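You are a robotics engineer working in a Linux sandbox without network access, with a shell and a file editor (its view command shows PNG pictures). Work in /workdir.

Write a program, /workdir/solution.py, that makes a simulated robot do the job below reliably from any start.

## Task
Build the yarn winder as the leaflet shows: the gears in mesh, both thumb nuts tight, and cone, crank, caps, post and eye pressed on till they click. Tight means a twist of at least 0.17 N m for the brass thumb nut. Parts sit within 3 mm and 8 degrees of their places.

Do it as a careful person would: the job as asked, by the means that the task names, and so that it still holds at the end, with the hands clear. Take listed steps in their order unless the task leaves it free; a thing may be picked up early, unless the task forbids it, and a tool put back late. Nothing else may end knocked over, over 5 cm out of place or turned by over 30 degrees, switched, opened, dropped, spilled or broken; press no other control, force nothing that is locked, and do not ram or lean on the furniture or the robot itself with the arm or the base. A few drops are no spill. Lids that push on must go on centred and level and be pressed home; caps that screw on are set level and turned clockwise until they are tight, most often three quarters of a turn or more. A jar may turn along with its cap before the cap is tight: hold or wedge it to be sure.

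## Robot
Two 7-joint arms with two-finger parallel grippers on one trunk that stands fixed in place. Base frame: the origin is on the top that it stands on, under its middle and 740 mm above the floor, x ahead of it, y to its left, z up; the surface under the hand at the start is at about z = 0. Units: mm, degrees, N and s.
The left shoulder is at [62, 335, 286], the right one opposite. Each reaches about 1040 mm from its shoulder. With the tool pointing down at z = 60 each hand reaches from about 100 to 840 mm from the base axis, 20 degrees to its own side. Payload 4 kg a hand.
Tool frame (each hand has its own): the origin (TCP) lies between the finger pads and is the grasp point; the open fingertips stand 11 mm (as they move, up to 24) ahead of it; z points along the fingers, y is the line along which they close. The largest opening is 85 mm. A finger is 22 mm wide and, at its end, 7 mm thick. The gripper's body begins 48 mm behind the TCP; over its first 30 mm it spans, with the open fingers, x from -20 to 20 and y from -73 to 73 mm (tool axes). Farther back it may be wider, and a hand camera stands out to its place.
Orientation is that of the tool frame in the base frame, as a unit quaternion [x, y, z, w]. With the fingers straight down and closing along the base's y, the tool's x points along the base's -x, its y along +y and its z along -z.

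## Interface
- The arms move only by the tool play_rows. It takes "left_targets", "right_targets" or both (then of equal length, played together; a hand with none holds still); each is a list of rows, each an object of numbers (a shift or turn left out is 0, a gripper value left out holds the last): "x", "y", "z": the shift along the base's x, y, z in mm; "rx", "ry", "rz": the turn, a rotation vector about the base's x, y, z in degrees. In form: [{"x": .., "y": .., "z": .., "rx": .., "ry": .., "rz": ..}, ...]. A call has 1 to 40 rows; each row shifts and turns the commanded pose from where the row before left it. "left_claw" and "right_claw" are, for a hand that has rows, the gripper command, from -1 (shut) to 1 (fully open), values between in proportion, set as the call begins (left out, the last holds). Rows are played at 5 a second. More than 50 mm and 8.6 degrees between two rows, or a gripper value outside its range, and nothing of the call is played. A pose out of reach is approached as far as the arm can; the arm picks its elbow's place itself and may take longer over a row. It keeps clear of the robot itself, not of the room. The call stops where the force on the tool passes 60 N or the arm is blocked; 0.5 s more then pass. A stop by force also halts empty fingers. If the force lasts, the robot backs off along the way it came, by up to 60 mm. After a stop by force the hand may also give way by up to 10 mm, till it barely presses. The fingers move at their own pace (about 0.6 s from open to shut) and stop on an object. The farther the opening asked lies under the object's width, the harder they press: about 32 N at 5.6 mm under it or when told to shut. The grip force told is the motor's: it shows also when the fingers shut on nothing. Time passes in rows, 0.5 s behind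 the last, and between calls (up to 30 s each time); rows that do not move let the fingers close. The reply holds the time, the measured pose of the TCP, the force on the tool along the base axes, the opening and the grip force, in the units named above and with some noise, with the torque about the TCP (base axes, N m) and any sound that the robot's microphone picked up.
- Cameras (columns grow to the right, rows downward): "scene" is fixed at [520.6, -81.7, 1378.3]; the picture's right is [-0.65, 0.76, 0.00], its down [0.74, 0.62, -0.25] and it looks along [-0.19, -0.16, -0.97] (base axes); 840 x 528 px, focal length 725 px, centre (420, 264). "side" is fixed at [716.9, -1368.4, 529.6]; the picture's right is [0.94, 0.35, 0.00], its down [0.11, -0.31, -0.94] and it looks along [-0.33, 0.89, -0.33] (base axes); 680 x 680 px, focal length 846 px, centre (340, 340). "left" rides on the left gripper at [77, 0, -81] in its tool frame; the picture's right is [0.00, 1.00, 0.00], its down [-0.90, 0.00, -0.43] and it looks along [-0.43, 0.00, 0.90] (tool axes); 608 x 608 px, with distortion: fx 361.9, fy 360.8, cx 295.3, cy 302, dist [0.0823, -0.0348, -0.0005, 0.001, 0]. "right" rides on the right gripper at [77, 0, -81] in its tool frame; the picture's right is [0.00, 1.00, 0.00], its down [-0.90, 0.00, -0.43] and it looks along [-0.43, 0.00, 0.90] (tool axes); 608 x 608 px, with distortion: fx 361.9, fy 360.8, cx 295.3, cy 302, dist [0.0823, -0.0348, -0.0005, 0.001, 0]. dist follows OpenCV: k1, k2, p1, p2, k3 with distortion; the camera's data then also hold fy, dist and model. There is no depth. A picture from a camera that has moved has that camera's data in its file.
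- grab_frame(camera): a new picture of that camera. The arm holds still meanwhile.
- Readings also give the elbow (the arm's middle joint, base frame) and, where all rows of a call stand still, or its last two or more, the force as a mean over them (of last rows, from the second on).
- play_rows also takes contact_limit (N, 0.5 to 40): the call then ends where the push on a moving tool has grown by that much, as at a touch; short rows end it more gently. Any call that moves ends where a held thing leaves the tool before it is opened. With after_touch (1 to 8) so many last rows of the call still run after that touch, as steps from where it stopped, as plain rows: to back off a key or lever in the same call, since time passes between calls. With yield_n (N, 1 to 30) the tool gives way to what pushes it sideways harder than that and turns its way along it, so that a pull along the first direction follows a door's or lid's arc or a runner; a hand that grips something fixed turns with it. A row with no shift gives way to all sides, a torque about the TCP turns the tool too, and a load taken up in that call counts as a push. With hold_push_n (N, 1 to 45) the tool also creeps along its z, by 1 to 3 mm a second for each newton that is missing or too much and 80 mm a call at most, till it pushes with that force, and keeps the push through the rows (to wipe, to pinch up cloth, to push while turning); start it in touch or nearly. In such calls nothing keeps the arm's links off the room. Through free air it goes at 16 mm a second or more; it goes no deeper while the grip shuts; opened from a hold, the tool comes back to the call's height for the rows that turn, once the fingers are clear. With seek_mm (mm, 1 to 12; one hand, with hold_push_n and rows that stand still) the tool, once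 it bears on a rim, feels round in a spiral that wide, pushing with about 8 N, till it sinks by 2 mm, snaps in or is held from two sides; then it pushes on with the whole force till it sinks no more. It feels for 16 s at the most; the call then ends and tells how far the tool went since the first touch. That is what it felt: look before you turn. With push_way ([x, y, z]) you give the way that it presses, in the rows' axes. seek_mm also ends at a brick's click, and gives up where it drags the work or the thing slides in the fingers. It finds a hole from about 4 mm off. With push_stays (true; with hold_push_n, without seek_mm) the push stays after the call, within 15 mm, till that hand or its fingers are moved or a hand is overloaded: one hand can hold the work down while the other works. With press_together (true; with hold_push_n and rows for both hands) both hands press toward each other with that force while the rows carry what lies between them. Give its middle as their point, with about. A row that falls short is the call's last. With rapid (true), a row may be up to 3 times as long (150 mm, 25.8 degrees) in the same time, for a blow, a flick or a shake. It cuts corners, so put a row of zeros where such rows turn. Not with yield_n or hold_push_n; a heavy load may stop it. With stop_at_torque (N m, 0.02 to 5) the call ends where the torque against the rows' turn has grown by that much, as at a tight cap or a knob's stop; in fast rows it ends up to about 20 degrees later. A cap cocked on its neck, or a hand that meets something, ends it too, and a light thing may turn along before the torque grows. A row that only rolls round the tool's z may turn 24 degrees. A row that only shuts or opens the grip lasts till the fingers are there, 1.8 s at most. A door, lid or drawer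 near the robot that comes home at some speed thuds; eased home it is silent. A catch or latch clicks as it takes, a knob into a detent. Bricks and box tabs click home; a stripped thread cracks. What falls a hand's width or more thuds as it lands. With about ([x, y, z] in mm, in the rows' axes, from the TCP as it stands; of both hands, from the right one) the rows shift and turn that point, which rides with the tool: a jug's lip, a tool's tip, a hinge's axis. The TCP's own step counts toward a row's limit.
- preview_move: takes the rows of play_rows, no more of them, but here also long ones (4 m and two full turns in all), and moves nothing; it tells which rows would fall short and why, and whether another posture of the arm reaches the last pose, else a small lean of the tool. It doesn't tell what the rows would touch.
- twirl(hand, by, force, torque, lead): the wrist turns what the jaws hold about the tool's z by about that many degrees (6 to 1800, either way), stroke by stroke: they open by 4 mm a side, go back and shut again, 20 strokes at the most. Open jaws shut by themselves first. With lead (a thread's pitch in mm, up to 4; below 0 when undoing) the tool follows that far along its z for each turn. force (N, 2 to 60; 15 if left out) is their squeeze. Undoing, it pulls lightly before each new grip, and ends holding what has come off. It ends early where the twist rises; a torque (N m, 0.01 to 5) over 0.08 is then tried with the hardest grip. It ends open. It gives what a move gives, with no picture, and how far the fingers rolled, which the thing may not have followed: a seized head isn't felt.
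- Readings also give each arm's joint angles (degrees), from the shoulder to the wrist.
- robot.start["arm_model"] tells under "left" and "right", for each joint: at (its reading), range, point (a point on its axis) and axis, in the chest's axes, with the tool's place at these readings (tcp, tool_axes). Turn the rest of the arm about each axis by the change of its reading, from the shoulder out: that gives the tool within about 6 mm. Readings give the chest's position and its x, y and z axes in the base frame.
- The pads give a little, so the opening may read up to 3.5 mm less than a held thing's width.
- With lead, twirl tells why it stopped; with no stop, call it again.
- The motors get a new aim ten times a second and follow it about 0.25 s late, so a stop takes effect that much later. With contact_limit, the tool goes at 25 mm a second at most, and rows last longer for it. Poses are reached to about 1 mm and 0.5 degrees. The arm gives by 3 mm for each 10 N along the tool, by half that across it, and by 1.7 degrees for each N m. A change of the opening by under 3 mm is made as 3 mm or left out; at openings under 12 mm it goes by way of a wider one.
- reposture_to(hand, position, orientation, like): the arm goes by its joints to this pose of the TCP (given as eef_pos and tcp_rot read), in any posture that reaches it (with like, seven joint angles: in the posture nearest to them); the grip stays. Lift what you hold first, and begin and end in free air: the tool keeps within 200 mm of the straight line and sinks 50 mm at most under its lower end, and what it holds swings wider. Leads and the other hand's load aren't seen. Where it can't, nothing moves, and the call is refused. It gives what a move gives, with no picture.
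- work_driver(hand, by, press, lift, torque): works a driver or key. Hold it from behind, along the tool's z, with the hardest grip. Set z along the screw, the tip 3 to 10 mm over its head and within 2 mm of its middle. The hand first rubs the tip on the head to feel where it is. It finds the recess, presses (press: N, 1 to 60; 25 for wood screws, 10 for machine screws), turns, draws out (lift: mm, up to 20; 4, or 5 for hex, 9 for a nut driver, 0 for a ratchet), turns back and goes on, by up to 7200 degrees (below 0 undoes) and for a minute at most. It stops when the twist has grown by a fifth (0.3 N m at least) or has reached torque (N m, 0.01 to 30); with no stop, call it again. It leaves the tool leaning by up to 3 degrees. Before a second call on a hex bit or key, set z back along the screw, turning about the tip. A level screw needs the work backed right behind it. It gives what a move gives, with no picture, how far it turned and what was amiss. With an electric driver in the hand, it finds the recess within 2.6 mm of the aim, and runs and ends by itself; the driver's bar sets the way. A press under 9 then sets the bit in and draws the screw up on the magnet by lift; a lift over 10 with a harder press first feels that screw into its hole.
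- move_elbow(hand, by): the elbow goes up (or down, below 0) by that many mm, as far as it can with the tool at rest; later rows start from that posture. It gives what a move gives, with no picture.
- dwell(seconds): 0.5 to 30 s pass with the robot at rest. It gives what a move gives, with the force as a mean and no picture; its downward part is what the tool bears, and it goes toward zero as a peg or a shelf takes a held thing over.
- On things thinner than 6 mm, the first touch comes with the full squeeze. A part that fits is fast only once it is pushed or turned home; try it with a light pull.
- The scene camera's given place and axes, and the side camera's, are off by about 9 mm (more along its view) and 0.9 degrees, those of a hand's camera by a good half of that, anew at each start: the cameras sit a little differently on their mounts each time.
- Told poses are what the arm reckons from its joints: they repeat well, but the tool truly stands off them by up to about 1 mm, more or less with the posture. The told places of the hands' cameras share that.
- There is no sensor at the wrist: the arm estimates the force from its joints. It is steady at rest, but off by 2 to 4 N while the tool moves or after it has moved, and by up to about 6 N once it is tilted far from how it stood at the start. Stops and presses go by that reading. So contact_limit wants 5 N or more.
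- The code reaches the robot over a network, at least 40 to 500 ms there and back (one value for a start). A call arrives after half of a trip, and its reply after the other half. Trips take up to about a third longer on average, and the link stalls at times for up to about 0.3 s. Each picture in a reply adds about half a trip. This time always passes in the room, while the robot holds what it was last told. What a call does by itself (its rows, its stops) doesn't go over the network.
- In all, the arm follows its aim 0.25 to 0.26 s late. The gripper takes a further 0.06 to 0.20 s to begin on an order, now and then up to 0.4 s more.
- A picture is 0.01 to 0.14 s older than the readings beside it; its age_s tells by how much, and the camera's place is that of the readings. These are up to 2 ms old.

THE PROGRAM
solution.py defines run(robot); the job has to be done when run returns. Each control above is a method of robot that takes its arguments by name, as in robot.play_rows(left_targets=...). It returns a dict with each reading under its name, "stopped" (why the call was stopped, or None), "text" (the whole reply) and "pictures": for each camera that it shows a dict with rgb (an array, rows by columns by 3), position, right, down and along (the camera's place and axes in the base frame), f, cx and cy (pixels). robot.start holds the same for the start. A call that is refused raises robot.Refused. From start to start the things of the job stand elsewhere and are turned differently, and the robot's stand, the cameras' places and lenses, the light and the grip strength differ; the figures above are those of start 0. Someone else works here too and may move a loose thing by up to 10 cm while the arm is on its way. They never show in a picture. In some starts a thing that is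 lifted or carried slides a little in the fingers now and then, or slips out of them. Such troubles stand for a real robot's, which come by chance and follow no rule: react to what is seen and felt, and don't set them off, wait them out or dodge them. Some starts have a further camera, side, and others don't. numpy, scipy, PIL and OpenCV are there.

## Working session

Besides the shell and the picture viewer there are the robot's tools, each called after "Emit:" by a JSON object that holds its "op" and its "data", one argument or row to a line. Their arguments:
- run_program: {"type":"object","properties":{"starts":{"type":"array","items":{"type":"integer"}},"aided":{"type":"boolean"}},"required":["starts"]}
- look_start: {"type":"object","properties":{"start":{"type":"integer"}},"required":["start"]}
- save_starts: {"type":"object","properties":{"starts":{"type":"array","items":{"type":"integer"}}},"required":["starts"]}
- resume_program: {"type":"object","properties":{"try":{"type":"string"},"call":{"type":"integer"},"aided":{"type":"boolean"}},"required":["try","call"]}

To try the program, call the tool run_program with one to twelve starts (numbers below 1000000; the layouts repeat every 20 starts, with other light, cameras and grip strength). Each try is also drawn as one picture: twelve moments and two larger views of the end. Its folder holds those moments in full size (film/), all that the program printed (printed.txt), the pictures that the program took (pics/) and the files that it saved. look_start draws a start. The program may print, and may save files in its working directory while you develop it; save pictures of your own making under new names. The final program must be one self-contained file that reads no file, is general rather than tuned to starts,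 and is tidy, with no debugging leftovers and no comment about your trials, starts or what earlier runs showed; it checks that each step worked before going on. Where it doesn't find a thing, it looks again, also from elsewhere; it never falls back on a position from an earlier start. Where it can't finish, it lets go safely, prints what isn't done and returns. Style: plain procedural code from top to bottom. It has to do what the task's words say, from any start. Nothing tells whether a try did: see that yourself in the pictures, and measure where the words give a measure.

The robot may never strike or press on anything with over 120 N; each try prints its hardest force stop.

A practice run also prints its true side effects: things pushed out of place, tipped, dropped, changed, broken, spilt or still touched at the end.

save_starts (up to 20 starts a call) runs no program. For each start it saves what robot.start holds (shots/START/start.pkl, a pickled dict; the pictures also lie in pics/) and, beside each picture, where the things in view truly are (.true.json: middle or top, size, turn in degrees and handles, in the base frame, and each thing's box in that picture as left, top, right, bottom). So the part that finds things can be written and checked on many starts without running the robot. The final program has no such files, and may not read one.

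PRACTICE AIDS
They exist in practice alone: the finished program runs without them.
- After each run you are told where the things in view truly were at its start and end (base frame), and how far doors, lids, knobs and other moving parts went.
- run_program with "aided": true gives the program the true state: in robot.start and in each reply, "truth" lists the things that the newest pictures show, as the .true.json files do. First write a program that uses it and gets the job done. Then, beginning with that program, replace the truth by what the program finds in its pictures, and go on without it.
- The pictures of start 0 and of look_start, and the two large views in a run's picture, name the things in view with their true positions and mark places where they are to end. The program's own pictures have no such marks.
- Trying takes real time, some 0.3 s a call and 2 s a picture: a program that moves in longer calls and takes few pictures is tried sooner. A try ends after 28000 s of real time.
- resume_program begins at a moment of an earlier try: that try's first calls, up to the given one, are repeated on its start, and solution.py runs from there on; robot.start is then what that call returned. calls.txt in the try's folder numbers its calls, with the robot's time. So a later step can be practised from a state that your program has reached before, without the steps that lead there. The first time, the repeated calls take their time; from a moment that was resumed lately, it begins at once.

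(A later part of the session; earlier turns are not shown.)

```bash
cd /workdir && cat src/a_head.py src/b_shapes.py
```

```text
"""Builds the yarn winder of the leaflet with two arms and their hand cameras.

Lengths are in mm and angles in degrees. A pose is a 4 x 4 matrix in the robot's frame.
The frame of a part has its origin in the middle of its underside and z up, as it is built in.
The frame of the winder's base has x from the post to the crank and y toward the leaflet.
"""
import functools
import itertools
from types import SimpleNamespace as Record

import cv2
import numpy as np
from numpy.linalg import inv, norm
from scipy.spatial.distance import cdist
from scipy.spatial.transform import Rotation

HANDS = ("left", "right")
world = Record()


class Setback(Exception):
    """Something did not go as planned; the step is looked at anew."""


class DeadEnd(Exception):
    """The job can't be finished."""


# ---------------------------------------------------------------- geometry

def pose(shift=(0, 0, 0), turn=(0, 0, 0)):
    T = np.eye(4)
    T[:3, :3] = cv2.Rodrigues(np.radians(np.array(turn, float)))[0]
    T[:3, 3] = shift
    return T


def spin(angle):
    return pose(turn=(0, 0, angle))


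def raised(T, height):
    return pose((0, 0, height)) @ T


def backed(T, distance):
    return T @ pose((0, 0, -distance))


def apply(T, points):
    return np.asarray(points, float) @ T[:3, :3].T + T[:3, 3]


def unit(v):
    return v / np.maximum(norm(v, axis=-1, keepdims=True), 1e-9)


def wrap(angle, period=360):
    return (angle + period / 2) % period - period / 2


def heading(v):
    return np.degrees(np.arctan2(v[1], v[0]))


def lean(T):
    return np.degrees(np.arccos(np.clip(T[2, 2], -1, 1)))


def step_between(A, B):
    """The shift and the turn from pose A to pose B, along the robot's axes."""
    turn = Rotation.from_matrix(B[:3, :3] @ A[:3, :3].T).as_rotvec(degrees=True)
    return np.r_[B[:3, 3] - A[:3, 3], turn]


def stepped(T, step):
    return pose(T[:3, 3] + step[:3], step[3:]) @ pose(-T[:3, 3]) @ T


def line(A, B, shift=20.0, turn=6.0):
    """Evenly spaced poses after A, up to B."""
    step = step_between(A, B)
    count = int(max(norm(step[:3]) / shift, norm(step[3:]) / turn)) + 1
    return [stepped(A, step * (i + 1) / count) for i in range(count)]


def pointing(point, yaw, tilt=0):
    """A tool pose with the fingers down. At a tilt below zero the camera is on the upper side."""
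    return pose(point) @ spin(yaw) @ pose(turn=(0, 180 - tilt, 0))
# ---------------------------------------------------------------- shapes of the parts

def rectangle(a, b, corner=0.0):
    if not corner:
        return np.array([[a, -b], [a, b], [-a, b], [-a, -b]], float)
    half = np.array([[a, corner - b], [a, b - corner], [a - corner, b], [corner - a, b]], float)
    return np.vstack([half, -half])


def loft(*levels, x=0.0, y=0.0):
    """A convex solid from (outline, height) levels; a single level is a mark on a face."""
    return np.array([np.c_[outline, np.full(len(outline), z)] for outline, z in levels]) + (x, y, 0)


def lathe(*levels, x=0.0, sides=24):
    angle = np.arange(sides) * 2 * np.pi / sides
    circle = np.c_[np.cos(angle), np.sin(angle)] * (1 + 2.5 / sides ** 2)
    return loft(*[(circle * radius, z) for radius, z in levels], x=x)


def rod(radius, low, high, chamfer=0.0, x=0.0):
    if not chamfer:
        return lathe((radius, low), (radius, high), x=x, sides=32)
    return lathe((radius, low), (radius, high - 1.5 * chamfer), (radius - chamfer, high), x=x)


def prism(outline, low, high):
    return loft((outline, low), (outline, high))


def peg(half, low, high, chamfer, x=0.0, y=0.0):
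    side, top = rectangle(half, half), rectangle(half - chamfer, half - chamfer)
    return loft((side, low), (side, high - 2 * chamfer), (top, high), x=x, y=y)


def toothed(count, root, tip, low, high, phase=0):
    middle = root + 0.55 * (tip - root)
    tooth = np.array([[root - 1, -1.6], [middle, -1.4], [tip, -0.6], [tip, 0.6], [middle, 1.4], [root - 1, 1.6]])
    teeth = [apply(spin(phase + 360 * i / count), prism(tooth, low, high)) for i in range(count)]
    return [rod(root, low, high)] + teeth


def hole(radius, z, x=0.0):
    return lathe((radius, z), x=x)


def underside(mark):
    return mark[:, ::-1]


def skin(solid, spacing):
    """Points all over the sides of a solid."""
    rings = np.vstack([np.linspace(a, b, int(norm(b - a, axis=1).max() / spacing) + 2) for a, b in zip(solid, solid[1:])])
    after = np.roll(rings, -1, axis=1)
    return np.linspace(rings, after, int(norm(after - rings, axis=2).max() / spacing) + 2).reshape(-1, 3)


def make_shape(solids, marks=()):
    """Points along all edges with the faces beside them, and the planes that bound each solid."""
    edges, planes = [], []
    for index, piece in enumerate([*solids, *marks]):
        after = np.roll(piece, -1, axis=1)
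        centre = piece[-1].mean(axis=0)
        top = np.broadcast_to(unit(np.cross(piece[-1] - centre, after[-1] - centre).sum(axis=0)), piece[:1].shape)
        if len(piece) == 1:
            edges += [(a, b, top[0, 0], top[0, 0], True, -1) for a, b in zip(piece[0], after[0])]
            continue
        side = unit(np.cross(after[:-1] - piece[:-1], piece[1:] - piece[:-1]))
        faces = np.concatenate([-top, side, top])
        rims, ribs = (piece, after, faces[:-1], faces[1:]), (piece[:-1], piece[1:], np.roll(side, 1, axis=1), side)
        for group, blunt in ((rims, 0.82), (ribs, 0.6)):
            edges += [(a, b, m, n, m @ n < blunt, index) for a, b, m, n in zip(*[g.reshape(-1, 3) for g in group])]
        normals = np.vstack([side.reshape(-1, 3), -top[0, 0], top[0, 0]])
        anchors = np.vstack([piece[:-1].reshape(-1, 3), piece[0, 0], piece[-1, 0]])
        planes.append(np.c_[normals, -np.sum(normals * anchors, axis=1)])
    a, b, face1, face2, sharp, owner = map(np.array, zip(*edges))
    counts = np.maximum(np.round(norm(b - a, axis=1) / 1.5), 1).astype(int)
    edge = np.repeat(np.arange(len(a)), counts)
    points = a[edge] + (b - a)[edge] * np.concatenate([(np.arange(n) + 0.5) / n for n in counts])[:, None]
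    corners = np.vstack([solid.reshape(-1, 3) for solid in solids])
    middle = (corners.min(axis=0) + corners.max(axis=0)) / 2
    radius = norm(corners - middle, axis=1).max()
    spacing = np.clip(radius / 12, 4, 10)
    cloud = np.vstack([corners, points] + [skin(solid, spacing) for solid in solids])
    cloud = cloud[np.unique(np.round(cloud / spacing), axis=0, return_index=True)[1]]
    volumes = [np.ptp(solid, axis=(0, 1)).prod() for solid in solids]
    hulls = [skin(solid, 15) if radius > 150 else solid.reshape(-1, 3) for solid in solids]
    return Record(hulls=hulls, corners=corners, points=points, along=unit(b - a)[edge], face1=face1[edge],
                  face2=face2[edge], sharp=sharp[edge], owner=owner[edge], planes=np.vstack(planes),
                  first_plane=np.cumsum([0] + [len(p) for p in planes[:-1]]), cloud=cloud, middle=middle, radius=radius,
                  centroid=np.average([solid.mean(axis=(0, 1)) for solid in solids], axis=0, weights=volumes))


AXLES = (-31, 8, 50)
STUDS = (-62, 92)
POST_PEG = (-94, 22)
CRANK_PIN = 34
CRANK_OUTLINE = np.array([[42.9, -3.8], [42.9, 3.8], [39, 8.2], [-5.4, 14], [-12.9, 8.1], [-12.9, -8.1],
                          [-5.4, -14], [39, -8.2]])
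EYE_RING = pose((0, 0, 22.2), (0, 90, 0))
SHEET = pose((0, 2.1, 3.7), (-29.5, 0, 0))
PANELS = [apply(SHEET @ pose((80.9 * (column - 2), 0, 51.7 + 87.9 * row), (90, 0, 0)), loft((rectangle(40.45, 43.95), 0)))
          for column in range(5) for row in range(3) if (column + row) % 2 == 0]
SHAPES = {
    "base": make_shape([prism(rectangle(110, 40, 9), 2.4, 14), peg(4.9, 14, 28.5, 0.7, *POST_PEG)]
                       + [rod(3.9, 14, 44, 0.7, x) for x in AXLES] + [rod(2.85, 14, 66, 0.5, x) for x in STUDS]),
    "bush": make_shape([rod(9.8, 0, 2.4), rod(6.3, 2.4, 26.8)], [hole(4.1, 26.8), underside(hole(4.3, 0))]),
    "pinion": make_shape(toothed(10, 11.8, 17.4, 0, 9.7, 18) + [rod(10, 9.7, 54.2), peg(5.85, 54.2, 65, 1.25)],
                         [underside(hole(6.8, 0))]),
    "double gear": make_shape(toothed(16, 20.75, 26.35, 0, 9.8) + toothed(10, 11.7, 17.4, 9.8, 20.9, 18)
                              + [rod(9.9, 20.9, 37, 1.3)], [underside(hole(6.8, 0))]),
    "drive gear": make_shape(toothed(18, 23.8, 29.3, 11.4, 21) + [rod(10, 0, 54.2), peg(5.85, 54.2, 65, 1.25)],
                             [underside(hole(6.8, 0))]),
    "spacer": make_shape([rod(7.9, 0, 32)], [hole(3.3, 32), underside(hole(3.3, 0))]),
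    "bridge": make_shape([prism(rectangle(90, 16, 6), 0, 8)],
                         [hole(3.65, 8, x - 15) for x in STUDS] + [hole(10.6, 8, x - 15) for x in AXLES]),
    "nut": make_shape([rod(7, 0, 4), rod(12.5, 4, 14)], [hole(2.95, 14), underside(hole(2.95, 0))]),
    "platter": make_shape([rod(27.9, 0, 10.6), rod(11.9, 10.6, 26.8, 1.35)]),
    "cone": make_shape([lathe((21, 0), (14, 69.7), sides=32), rod(4.9, 69.7, 77.7, 1)], [underside(hole(12.2, 0))]),
    "green cap": make_shape([lathe((13.9, 0), (13.9, 7), (13.1, 12.1), (7, 14), sides=32)], [underside(hole(5.2, 0))]),
    "crank": make_shape([prism(CRANK_OUTLINE, 0, 13), rod(3.86, 13, 44.9, 1, CRANK_PIN)],
                        [loft((rectangle(6.35, 6.35), 13)), underside(loft((rectangle(6.35, 6.35), 0)))]),
    "grip": make_shape([rod(9.9, 0, 24)], [hole(4.25, 24), underside(hole(4.25, 0))]),
    "end cap": make_shape([lathe((8, 0), (8, 9.7), (5.1, 12.8))], [underside(hole(4.1, 0))]),
    "post": make_shape([prism(rectangle(10, 10, 2.6), 0, 19.6), prism(rectangle(6.9, 6.9, 2.1), 19.6, 91.7),
                        peg(3.7, 91.7, 101, 0.8)], [underside(loft((rectangle(5.2, 5.2), 0)))]),
    "eye": make_shape([prism(rectangle(7.9, 7.9, 1.9), 0, 14), apply(EYE_RING, lathe((9.4, -2.25), (9.4, 2.25)))],
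                      [apply(EYE_RING, hole(4.9, 2.25)), apply(EYE_RING, underside(hole(4.9, -2.25))),
                       underside(loft((rectangle(4, 4), 0)))]),
    "leaflet": make_shape([apply(SHEET, prism(rectangle(211.5, 1.5) + (0, 1.5), 0, 300)),
                           prism(rectangle(211.5, 94) + (0, 101), 0, 2),
                           loft((rectangle(125, 60) + (0, 90), 2), (rectangle(125, 2) + (0, 108), 175))], PANELS),
    "rest": make_shape([prism(rectangle(4, 25) + (x, 0), 0, 12) for x in (-45, 45)] + [prism(rectangle(45, 3), 0, 4)]),
    "pole": make_shape([rod(50, 0, 45), rod(36, 45, 88), prism(rectangle(100, 28) - (20, 0), 88, 110),
                        rod(18, 110, 900) - np.array([0, 240])[:, None, None] * (1, 0, 0)]),
    "foot": make_shape([rod(53, 0, 200), lathe((53, 200), (72, 240), (72, 345))]),
}
```

```bash
cd /workdir && cat src/c_vision.py
```

```text
# ---------------------------------------------------------------- measuring in pictures

def make_view(name, picture):
    axes = np.stack([picture["right"], picture["down"], picture["along"]], axis=1)
    told = pose(picture["position"], Rotation.from_matrix(axes).as_rotvec(degrees=True))
    smooth = cv2.GaussianBlur(picture["rgb"].astype(np.float32) / 255, (0, 0), 0.6)
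    lens = np.array([[picture["f"], 0, picture["cx"]], [0, picture.get("fy", picture["f"]), picture["cy"]], [0, 0, 1]])
    view = Record(name=name, told=told, lens=lens, dist=np.array(picture.get("dist", np.zeros(5)), float),
                  rgb=picture["rgb"], lab=cv2.cvtColor(smooth, cv2.COLOR_RGB2Lab), size=np.array(smooth.shape[1::-1]),
                  clear=np.ones(smooth.shape[:2], np.uint8))
    if name in HANDS:
        view.tool, view.opening = tool(name), opening(name)
        mask_fingers(view)
    return view


def photograph(name):
    reply = world.robot.grab_frame(camera=name)
    listen(reply)
    view = make_view(name, reply["pictures"][name])
    note_shot(view, reply)  #D
    return view


def camera(view, mount=None):
    """The camera's pose, corrected for the way it sits on its mount."""
    mount = world.mounts.get(view.name, np.zeros(6)) if mount is None else mount
    return view.told @ pose(mount[:3], mount[3:])


def project(view, points, mount=None):
    local = apply(inv(camera(view, mount)), points)
    flat = local[..., :2] / np.maximum(local[..., 2:], 5)
    k1, k2, p1, p2, k3 = view.dist
    r = np.minimum(np.sum(flat ** 2, axis=-1, keepdims=True), 2)
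    gain = 1 + r * (k1 + r * (k2 + r * k3)) + 2 * np.clip(flat, -1.5, 1.5) @ [[p2], [p1]]
    return (flat * gain + r * (p2, p1)) * np.diag(view.lens)[:2] + view.lens[:2, 2]


def on_level(view, pixels, height):
    """Where the rays through these pixels meet a level plane."""
    C = camera(view)
    flat = cv2.undistortPoints(np.array(pixels, float).reshape(-1, 1, 2), view.lens, view.dist)[:, 0]
    rays = np.c_[flat, np.ones(len(flat))] @ C[:3, :3].T
    return C[:3, 3] + rays * (height - C[2, 3]) / np.minimum(rays[:, 2:], -0.02)


def paint(view, image, solids, value, corner=0):
    """Draws convex clouds of points into an image that begins at a corner pixel of the view."""
    points, C = np.vstack(solids), camera(view)
    pixels = np.round((project(view, points) - corner) * 8).astype(np.int32)
    ahead, ends = (points - C[:3, 3]) @ C[:3, 2] > 5, np.cumsum([len(solid) for solid in solids])[:-1]
    for outline, kept in zip(np.split(pixels, ends), np.split(ahead, ends)):
        if kept.sum() > 2:
            cv2.fillConvexPoly(image, cv2.convexHull(outline[kept]), value, shift=3)
    return image


def mask_fingers(view):
    signs = np.array(list(itertools.product((-1, 1), repeat=3)))
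    boxes = finger_boxes(view.opening) + [box((-22, 22), (-80, 80), (-90, -55))]
    solids = [apply(view.tool, each[:3] + signs * each[3:6]) for each in boxes]
    view.clear = cv2.erode(paint(view, np.ones_like(view.clear), solids, 0), np.ones((5, 5)))


def sample(image, pixels):
    pixels = np.float32(pixels)
    values = cv2.remap(image, pixels.reshape(len(pixels), -1, 2), None, cv2.INTER_LINEAR, borderMode=cv2.BORDER_REPLICATE)
    return values.reshape(pixels.shape[:-1] + image.shape[2:])


def in_sight(view, pixels, border=6):
    inside = np.all((pixels > border) & (pixels < view.size - border), axis=-1)
    index = np.clip(np.round(pixels).astype(int), 0, view.size - 1)
    return inside & (view.clear[index[..., 1], index[..., 0]] > 0)


def hidden(shape, eye, points, owner=None):
    """Which points lie behind a solid of the shape, seen from the eye (all in the shape's frame)."""
    rays = unit(points - eye)
    offset = shape.middle - eye
    near = np.flatnonzero(norm(np.cross(rays, offset), axis=1) < shape.radius)
    result = np.zeros(len(points), bool)
    if len(near):
        at_point = points[near] @ shape.planes[:, :3].T + shape.planes[:, 3] + 0.15
        change = shape.planes[:, :3] @ eye + shape.planes[:, 3] + 0.15 - at_point
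        crossing = -at_point / np.where(np.abs(change) < 1e-9, 1e-9, change)
        enters = np.maximum.reduceat(np.where(change < 0, crossing, 0), shape.first_plane, axis=1)
        leaves = np.minimum.reduceat(np.where(change < 0, 1, crossing), shape.first_plane, axis=1)
        hit = np.maximum(enters, 0) < np.minimum(leaves, 1)
        if owner is not None:
            hit &= owner[near, None] != np.arange(hit.shape[1])
        result[near] = hit.any(axis=1)
    return result


def visible_edges(view, things, others):
    """The points on the things' edges that the view should show: also their pixels, normals and foreshortening."""
    eye = camera(view)[:3, 3]
    points, along = [], []
    for thing in things:
        shape, local_eye = SHAPES[thing.kind], apply(inv(thing.T), eye)
        sight = local_eye - shape.points
        front1, front2 = np.sum(shape.face1 * sight, axis=1) > 0, np.sum(shape.face2 * sight, axis=1) > 0
        index = np.flatnonzero((front1 != front2) | (front1 & shape.sharp))
        index = index[in_sight(view, project(view, apply(thing.T, shape.points[index])))]
        index = index[~hidden(shape, local_eye, shape.points[index], shape.owner[index])]
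        for other in [*things, *others]:
            if other is not thing and len(index):
                back = inv(other.T)
                index = index[~hidden(SHAPES[other.kind], apply(back, eye), apply(back @ thing.T, shape.points[index]))]
        points.append(apply(thing.T, shape.points[index]))
        along.append(shape.along[index] @ thing.T[:3, :3].T)
    points, along = np.vstack(points), np.vstack(along)
    pixels = project(view, points)
    tangent = unit(project(view, points + 0.5 * along) - pixels)
    return points, pixels, tangent[:, ::-1] * (1, -1), norm(np.cross(along, unit(points - eye)), axis=1)


def nearest_edges(image, pixels, normals, reach):
    """For each pixel: how far along its normal an edge lies in the image, and how clear that edge is."""
    steps = np.arange(-reach - 1, reach + 1.1, 0.5)
    across = pixels[:, None] + steps[:, None] * normals[:, None]
    profile = sum(sample(image, across + k * normals[:, None, ::-1] * (1, -1)) for k in (-1, 0, 1)) / 3
    slope = norm(profile[:, 2:] - profile[:, :-2], axis=2)
    inner = slope[:, 1:-1]
    peak = (inner >= slope[:, 2:]) & (inner >= slope[:, :-2])
    best = np.argmax(peak * inner / (inner + 6) * np.exp(-(steps[2:-2] / reach) ** 2), axis=1)
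    rows = np.arange(len(best))
    before, top, after = (slope[rows, best + i] for i in range(3))
    offset = steps[best + 2] + 0.25 * (before - after) / np.minimum(before - 2 * top + after, -1e-6)
    return np.clip(offset, -reach - 1, reach + 1), peak[rows, best] * top ** 2 / (top ** 2 + 9)


def fit_edges(things, views, spread, reaches=(5, 3, 2, 1.5), frame=None, others=(), calibrate=False, layer="lab"):
    """Finds the motion that lays the things' edges on those of the pictures, and a score from 0 to 1.

    spread: how far they may be off, in shifts and turns along the axes of frame (level axes if left out).
    With calibrate, the mount of the views' camera is corrected as well.
    """
    frame = pose(things[0].T[:3, 3]) if frame is None else frame
    name = views[0].name
    first_mount = world.mounts.get(name, np.zeros(6))
    spread = np.r_[spread, np.array([5, 5, 5, 0.6, 0.6, 0.6]) * calibrate]
    free = np.flatnonzero(spread)
    x = np.zeros(12)
    score = 0.0

    def motion(x):
        return frame @ pose(x[:3], x[3:6]) @ inv(frame)

    def misses(x):
        mount = first_mount + x[6:] if calibrate else None
        return np.concatenate([np.sum((project(view, apply(motion(x), points), mount) - found) * normals, axis=1)
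                               for view, points, found, normals in seen])

    for reach in reaches:
        seen, weights = [], []
        moved = [Record(kind=thing.kind, T=motion(x) @ thing.T) for thing in things]
        for view in views:
            points, pixels, normals, length = visible_edges(view, moved, others)
            if len(points) >= 8:
                offset, weight = nearest_edges(getattr(view, layer), pixels, normals, reach)
                seen.append((view, apply(inv(motion(x)), points), pixels + normals * offset[:, None], normals))
                weights.append([weight * length, length])
        if not seen:
            return np.eye(4), 0.0
        clarity, length = np.hstack(weights)
        miss = misses(x)
        slopes = np.stack([(misses(x + 0.01 * np.eye(12)[i]) - miss) / 0.01 for i in free], axis=1)
        prior = 1 / spread[free] ** 2
        change = np.zeros(len(free))
        for width in (1, 0.6, 0.4, 0.3):
            weight = clarity / (1 + ((miss + slopes @ change) / (width * reach)) ** 2) ** 2
            change = -np.linalg.solve(slopes.T @ (slopes * weight[:, None]) + np.diag(prior),
                                      slopes.T @ (weight * miss) + prior * x[free])
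        x[free] += change
        score = np.sum(clarity * np.exp(-(miss + slopes @ change) ** 2)) / length.sum()
        if calibrate:
            world.mounts[name] = first_mount + x[6:]
    return motion(x), score


def all_but(*things):
    return [thing for thing in world.things if all(thing is not skipped for skipped in things)]


def fit_thing(thing, views, spread, start=None, **options):
    """The pose of one thing in the pictures, and its score."""
    start = thing.T if start is None else start
    motion, score = fit_edges([Record(kind=thing.kind, T=start)], views, spread, others=all_but(thing), **options)
    return motion @ start, score
```

```bash
cd /workdir && cat src/f_parts.py
```

```text
# ---------------------------------------------------------------- finding the parts

COLOURS = {"bush": "brass", "nut": "brass", "pinion": "blue", "platter": "blue", "drive gear": "green",
           "green cap": "green", "eye": "green", "crank": "purple", "spacer": "black", "end cap": "black",
           "double gear": "white", "cone": "white", "grip": "white", "bridge": "grey", "post": "grey"}
HIDDEN_TURNS = {"pinion": range(-72, 73, 36), "double gear": range(-90, 90, 9), "drive gear": range(-80, 81, 20),
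                "post": range(-45, 45, 15), "bridge": (0, 180)}
OTHER_TILTS = {"bush": [180], "nut": [180], "platter": [135, 180], "drive gear": [35], "double gear": [180],
               "green cap": [180], "end cap": [135, 180], "crank": [180]}
TABLE = np.stack(np.meshgrid(np.arange(-575, 576, 25), np.arange(-425, 326, 25), [6]), axis=-1)[:, :, 0]


def lying(kind, roll=0, tilt=90):
    """The pose in which a part comes to rest when it is tipped so that its side at heading roll rises."""
    shape, T = SHAPES[kind], pose(turn=(0, -tilt, 0)) @ spin(-roll)
    for _ in range(3):
        hull = cv2.convexHull(np.float32(apply(T, shape.corners)[:, [0, 2]]))[:, 0]
        after = np.roll(hull, -1, axis=0)
        weight_at = apply(T, shape.centroid)[0]
        under = (hull[:, 0] <= weight_at) != (after[:, 0] <= weight_at)
        run = (after - hull)[under][np.argmin((hull + after)[under, 1])]
        T = pose(turn=(0, wrap(heading(run), 180), 0)) @ T
    return raised(T, -apply(T, shape.corners)[:, 2].min())


@functools.cache
def attitudes(kind):
    """The ways in which a part may rest on the table."""
    if kind == "bridge":
        return [np.eye(4), pose((0, 0, 12))]
    on_a_side = [lying(kind, roll) for roll in {"crank": (97.4, -97.4), "eye": (0, 90)}.get(kind, (0,))]
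    return [np.eye(4)] + on_a_side + [lying(kind, 0, tilt) for tilt in OTHER_TILTS.get(kind, ())]


def is_round(kind, T):
    return kind not in (*HIDDEN_TURNS, "crank", "eye") and abs(T[2, 2]) > 0.97


def unlike_ground(tone, sure, possible, tolerance):
    """Which pixels are unlike the mat, or the wood, around them."""
    if sure.sum() < 400:
        return np.ones_like(sure)
    usual = ground = np.median(tone[sure], axis=0)
    for slack in (2.2, 1.2, 1):
        alike = possible & (norm((tone - ground) / tolerance, axis=2) < slack)
        sums = cv2.resize(np.dstack([tone * alike[..., None], np.float32(alike)]), None, fx=1 / 8, fy=1 / 8, interpolation=cv2.INTER_AREA)
        sums = cv2.resize(cv2.GaussianBlur(sums, (0, 0), 3.5), tone.shape[1::-1])
        ground = (sums[..., :3] + 0.003 * usual) / (sums[..., 3:] + 0.003)
    return ~possible | (norm((tone - ground) / tolerance, axis=2) > 1)


def is_loose(thing):
    return thing.kind in COLOURS and not thing.hand and all(thing is not built for built in world.built.values())


def loose_parts(kind=None):
    return [thing for thing in world.things if is_loose(thing) and kind in (None, thing.kind)]


def blank_out(view, things):
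    """Leaves known things out of the search in a view."""
    hulls = [apply(thing.T, hull) for thing in things for hull in SHAPES[thing.kind].hulls]
    if hulls:
        view.open &= cv2.erode(paint(view, np.ones_like(view.clear), hulls, 0), np.ones((9, 9)), borderValue=0) > 0
        view.masks = {colour: mask * view.open for colour, mask in view.masks.items()}


def sort_pixels(view):
    """Notes where a view shows open table, and what stands out from it there, by colour."""
    smooth = cv2.GaussianBlur(np.float32(cv2.medianBlur(view.rgb, 5)), (0, 0), 0.7)
    tone = np.log(smooth + 8) @ np.float32([[1 / 3, 1, -0.5], [1 / 3, 0, 1], [1 / 3, -1, -0.5]])
    coarse = np.stack(np.meshgrid(*[np.arange(3.5, size, 8) for size in view.size]), axis=-1)
    ground = apply(inv(world.room), on_level(view, coarse, 0)).reshape(*coarse.shape[:2], 3)
    x, y, _ = cv2.split(cv2.resize(ground, view.size))
    view.open, view.masks = (view.clear > 0) & (np.abs(x) < 585) & (y > -430) & (y < 350), {}
    blank_out(view, all_but(*loose_parts()))
    off_mat = np.maximum(np.abs(x) - 400, np.abs(y) - 150)
    odd = view.open & unlike_ground(tone, view.open & (off_mat < -25), view.open & (off_mat < 40), (0.25, 0.05, 0.05))
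    odd &= unlike_ground(tone, view.open & (off_mat > 25), view.open & (off_mat > -40), (0.3, 0.15, 0.07))
    light, warm, green = cv2.split(tone)
    tint = np.select([green < -0.15, warm < -0.35, green - warm / 2 > 0.12, (warm > 0.6) | (green > 0.12)], [1, 2, 3, 4])
    plain = tint == 0
    masks = {"purple": tint == 1, "blue": tint == 2, "green": tint == 3, "brass": (tint == 4) | plain & (light > 5.35),
             "white": plain & (light > 4.3), "grey": plain, "black": plain & (light < 4.85)}
    for colour, mask in masks.items():
        view.masks[colour] = cv2.morphologyEx(np.uint8(odd & mask), cv2.MORPH_OPEN, np.ones((3, 3)))


def match_outline(view, kind, T, reach):
    """Slides a part's outline over the pixels of its colour. Returns the best fit, the share in sight and the pose."""
    shape = SHAPES[kind]
    pixels = project(view, apply(T, shape.corners))
    corner = np.floor(pixels.min(axis=0)).astype(int) - 8
    size = (pixels.max(axis=0) + 9 - corner).astype(int)
    if size.max() > 700 or np.any(corner > view.size) or np.any(corner + size < 0):
        return 0, 0, T
    inside = paint(view, np.zeros(size[::-1], np.uint8), [apply(T, hull) for hull in shape.hulls], 1, corner)
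    ring = cv2.dilate(inside, np.ones((12, 12))) - cv2.dilate(inside, np.ones((4, 4)))
    shifts = np.linspace(-reach, reach, min(reach + 1, 13)).round().astype(int)
    shares = []
    for zone in (inside, ring):
        rows, columns = np.unravel_index(np.resize(np.flatnonzero(zone), 1 + zone.sum())[::1 + zone.sum() // 150], zone.shape)
        at = (np.clip(rows + corner[1] + shifts[:, None, None], 0, view.size[1] - 1),
              np.clip(columns + corner[0] + shifts[:, None], 0, view.size[0] - 1))
        shares += [view.masks[COLOURS[kind]][at].mean(axis=2), view.open[at].mean(axis=2) + 0.01]
    fit, share = shares[0] / shares[1] - shares[2] / shares[3], shares[1]
    row, column = np.unravel_index(np.argmax(fit * np.sqrt(share)), fit.shape)
    middle = apply(T, shape.middle)
    moved = on_level(view, project(view, middle) + shifts[[column, row]], middle[2])[0]
    return fit[row, column], share[row, column], pose(moved - middle) @ T


def turned_about_middle(kind, T, angle):
    middle = apply(T, SHAPES[kind].middle)
    return pose(middle) @ spin(angle) @ pose(-middle) @ T


def settle(kind, T, views, reaches=(6, 3, 2, 1.5)):
    """Fits a part that rests on the table to the edges in the views. Returns its pose and the score."""
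    spread = (3, 3, 0.3, 0, 0, 0 if is_round(kind, T) else 8)
    frame = pose(apply(T, SHAPES[kind].middle))
    motion, score = fit_edges([Record(kind=kind, T=T)], views, spread, reaches, frame, all_but(*loose_parts()))
    return motion @ T, score


def settle_at_any_turn(kind, T, views):
    """The same, for parts whose outline says little about the way they are turned."""
    T, score = settle(kind, T, views)
    if kind not in HIDDEN_TURNS or abs(T[2, 2]) < 0.97:
        return T, score
    fits = [settle(kind, turned_about_middle(kind, T, angle), views, (3, 2, 1.5)) for angle in HIDDEN_TURNS[kind]]
    return max(fits, key=lambda fit: fit[1])


def guesses(view, kind):
    """Yields the poses in which a part of this kind would explain a patch of its colour."""
    shape = SHAPES[kind]
    _, _, patches, centres = cv2.connectedComponentsWithStats(view.masks[COLOURS[kind]])
    for (_, _, width, height, area), centre in zip(patches[1:], centres[1:]):
        scale = view.lens[0, 0] / norm(on_level(view, centre, 10)[0] - camera(view)[:3, 3])
        extents = np.sort(np.ptp(shape.corners, axis=0)) * scale
        if scale < 0.55 or not 0.3 * extents[0] * extents[1] < area < 10 * extents[1] * extents[2]:
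            continue
        for attitude in attitudes(kind):
            middle = apply(attitude, shape.middle)
            T = pose(on_level(view, centre, middle[2])[0] - middle) @ attitude
            any_turn = is_round(kind, T) or kind in HIDDEN_TURNS and kind != "bridge" and abs(T[2, 2]) > 0.97
            reach = int(max(width, height) // 3 + 3)
            for turns in ([0], [0]) if any_turn else (range(0, 360, 24), (-8, 0, 8), (-3, 0, 3)):
                matches = [match_outline(view, kind, turned_about_middle(kind, T, turn), reach) for turn in turns]
                fit, share, T = max(matches, key=lambda match: match[0] * np.sqrt(match[1]))
                reach = max(reach // 3, 3)
            if fit > 0.5 and share > 0.55:
                yield T


def weigh(guess, view):
    """Adds what a view says for or against a guess, weighted by how well it shows that place."""
    fit, share, T = match_outline(view, guess.kind, guess.T, 4)
    distance = norm(guess.T[:3, 3] - camera(view)[:3, 3])
    if share > 0.5 and distance < 650:
        weight = (share * min(330 / distance, 1.2)) ** 2
        guess.evidence += weight * fit * max(settle(guess.kind, start, [view], (3, 2, 1.5))[1] for start in (T, guess.T)) if fit > 0.3 else 0
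        guess.weight += weight
        guess.views += [view] * int(fit > 0.3)
    usual = lean(guess.T) < 10 or guess.kind in ("cone", "crank", "eye")
    guess.rank = guess.evidence / (guess.weight + 0.3) * (1 if usual else world.odds_of_a_fall)


def missing_kinds():
    kinds = [step.kind for step in STEPS]
    return [kind for kind in COLOURS if kinds.count(kind) > sum(thing.kind == kind for thing in world.things)]


def overlap(first, second):
    clouds = [apply(thing.T, SHAPES[thing.kind].cloud) for thing in (first, second)]
    return cdist(*clouds).min() < 2.5 or norm(clouds[0].mean(axis=0) - clouds[1].mean(axis=0)) < 15


def add_guesses(pool, view, views):
    """Weighs the guesses so far against a new view, and adds those that it suggests."""
    sort_pixels(view)
    blank_out(view, loose_parts())
    views.append(view)
    for guess in pool:
        weigh(guess, view)
    for kind in missing_kinds():
        for T in guesses(view, kind):
            T, score = settle(kind, T, [view])
            if score > 0.2 or kind in HIDDEN_TURNS and score > 0.12:
                pool.append(Record(kind=kind, T=settle_at_any_turn(kind, T, [view])[0], evidence=0, weight=0, views=[]))
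                for each in views:
                    weigh(pool[-1], each)


def accept_guesses(pool, views, least_rank):
    """Puts the parts on the map that are sure enough. Returns the guesses that are still open."""
    undecided = []
    for guess in sorted(pool, key=lambda guess: -guess.rank):
        if guess.rank < 0.08 or guess.kind not in missing_kinds() or any(overlap(guess, part) for part in loose_parts()):
            continue
        rivals = [other.rank for other in pool if other.kind != guess.kind and norm(other.T[:2, 3] - guess.T[:2, 3]) < 20]
        needed = least_rank * (0.75 if COLOURS[guess.kind] == "grey" else 1.3 if is_round(guess.kind, guess.T) else 1)
        if guess.rank < max(needed, 1.25 * max(rivals, default=0)):
            undecided.append(guess)
            continue
        nearest = sorted(guess.views, key=lambda view: norm(guess.T[:3, 3] - view.told[:3, 3]))[:3]
        new = [add_thing(guess.kind, settle_at_any_turn(guess.kind, guess.T, nearest)[0])]
        log("found", guess.kind, fmt(new[0].T), "rank %.2f weight %.1f" % (guess.rank, guess.weight))  #D
        if guess.kind == "bridge" and guess.T[2, 3] > 6:
            new.append(add_thing("rest", raised(new[0].T, -new[0].T[2, 3])))
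        for view in views:
            blank_out(view, new)
    return undecided


def shown(view):
    """How well a view shows each place of the table, from 0 to 1."""
    points, eye = apply(world.room, TABLE.reshape(-1, 3)), camera(view)[:3, 3]
    quality = np.clip((700 - norm(points - eye, axis=1)) / 300, 0, 1) * in_sight(view, project(view, points), 25)
    for thing in world.things:
        if SHAPES[thing.kind].radius > 150:
            back, index = inv(thing.T), np.flatnonzero(quality)
            quality[index[hidden(SHAPES[thing.kind], apply(back, eye), apply(back, points[index]))]] = 0
    return quality.reshape(TABLE.shape[:2])


def around(point, radius):
    """Weights for the places of the table, which fall off with the distance from a point."""
    return np.exp(-(norm(TABLE - apply(inv(world.room), point * (1, 1, 0)), axis=2) / radius) ** 2)


def look_around(point):
    """Pictures of a place from close by, from three sides."""
    views, probes = [], point + 9 * np.vstack([np.eye(3), -np.eye(3)[:2]])

    def worth(view):
        eye, seen = view.told[:3, 3], np.ones(len(probes), bool)
        for thing in world.things:
            seen &= ~hidden(SHAPES[thing.kind], apply(inv(thing.T), eye), apply(inv(thing.T), probes))
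        ways = np.array([(0, 0, 1)] + [unit(earlier.told[:3, 3] - point) for earlier in views])
        return (seen.mean() + 0.05) * np.prod(norm(ways - unit(eye - point), axis=1) + 0.1)

    for _ in range(3):
        views += itertools.islice(filter(None, (look_down(point, height, worth) for height in (70, 110, 170))), 1)
    return views


def search(first_views=()):
    """Looks over the table till all parts are on the map: first where one was lost, then farther and farther out."""
    x, y = TABLE[..., 0], TABLE[..., 1]
    wanted = np.clip((540 - np.abs(x)) / 80, 0.1, 1) * np.clip((380 - np.abs(y + 40)) / 80, 0.1, 1)
    wanted *= (np.abs(x) > 200) | (y < 170)
    if world.last_seen is not None:
        wanted = 0.02 * wanted + 0.2 * around(world.last_seen, 300) + around(world.last_seen, 110)
    pool, views, fresh, patience = [], [], list(first_views), np.ones_like(wanted)
    for count in range(30):
        for view in fresh:
            wanted *= 1 - 0.8 * shown(view)
            add_guesses(pool, view, views)
            pool = accept_guesses(pool, views, 0.5 if view is not fresh[-1] else 0.3 if count < 14 else 0.2)
        if not missing_kinds():
            break
        doubts = sum((guess.rank * around(guess.T[:3, 3], 35) * patience for guess in pool[:3]), 0 * wanted)
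        closer = count > 1 and count % 2 == 0 and doubts.max() > 0.13
        focus = doubts if closer else wanted
        dense = cv2.GaussianBlur(focus, (0, 0), 1 if closer else 2.5, borderType=cv2.BORDER_CONSTANT)
        target = apply(world.room, TABLE[np.unravel_index(dense.argmax(), dense.shape)])
        view = look_down(target, 160 if closer else 250, lambda view: np.sum(focus * shown(view)))
        patience *= 1 - 0.6 * around(target, 60) * closer
        log("search", count, missing_kinds(), target.round(), [(g.kind, round(float(g.rank), 2)) for g in pool[:3]])  #D
        wanted *= 1 - 0.5 * around(target, 90)
        fresh = [view] if view else []
    world.last_seen = None


def look_at_loose_part(part, view):
    """Measures where a part stands, from close by, and notes the parts around it that are gone."""
    sort_pixels(view)
    for thing in loose_parts():
        fit, share, _ = match_outline(view, thing.kind, thing.T, 8)
        if thing is not part and world.setbacks < 2 and share > 0.9 and fit < 0.15 and norm(thing.T[:3, 3] - view.told[:3, 3]) < 300:
            log("gone?", thing.kind, fmt(thing.T), fit, share)  #D
            lose(thing)
    fit, share, shifted = match_outline(view, part.kind, part.T, 24)
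    T, score = max([settle(part.kind, start, [view], (8, 5, 3, 2, 1.5)) for start in (part.T, shifted)], key=lambda fit: fit[1])
    T, score = settle_at_any_turn(part.kind, T, [view])
    log("look", part.kind, step_between(part.T, T), "fit %.2f share %.2f score %.2f" % (fit, share, score))  #D
    if score < 0.2 or score < 0.35 and fit < 0.35:
        keep("miss_" + part.kind, view, part.T[:3, 3], 200, 2)  #D
        lose(part)
    part.T = T
    if world.last_seen is not None:
        raise Setback("a part is not where it was")
```

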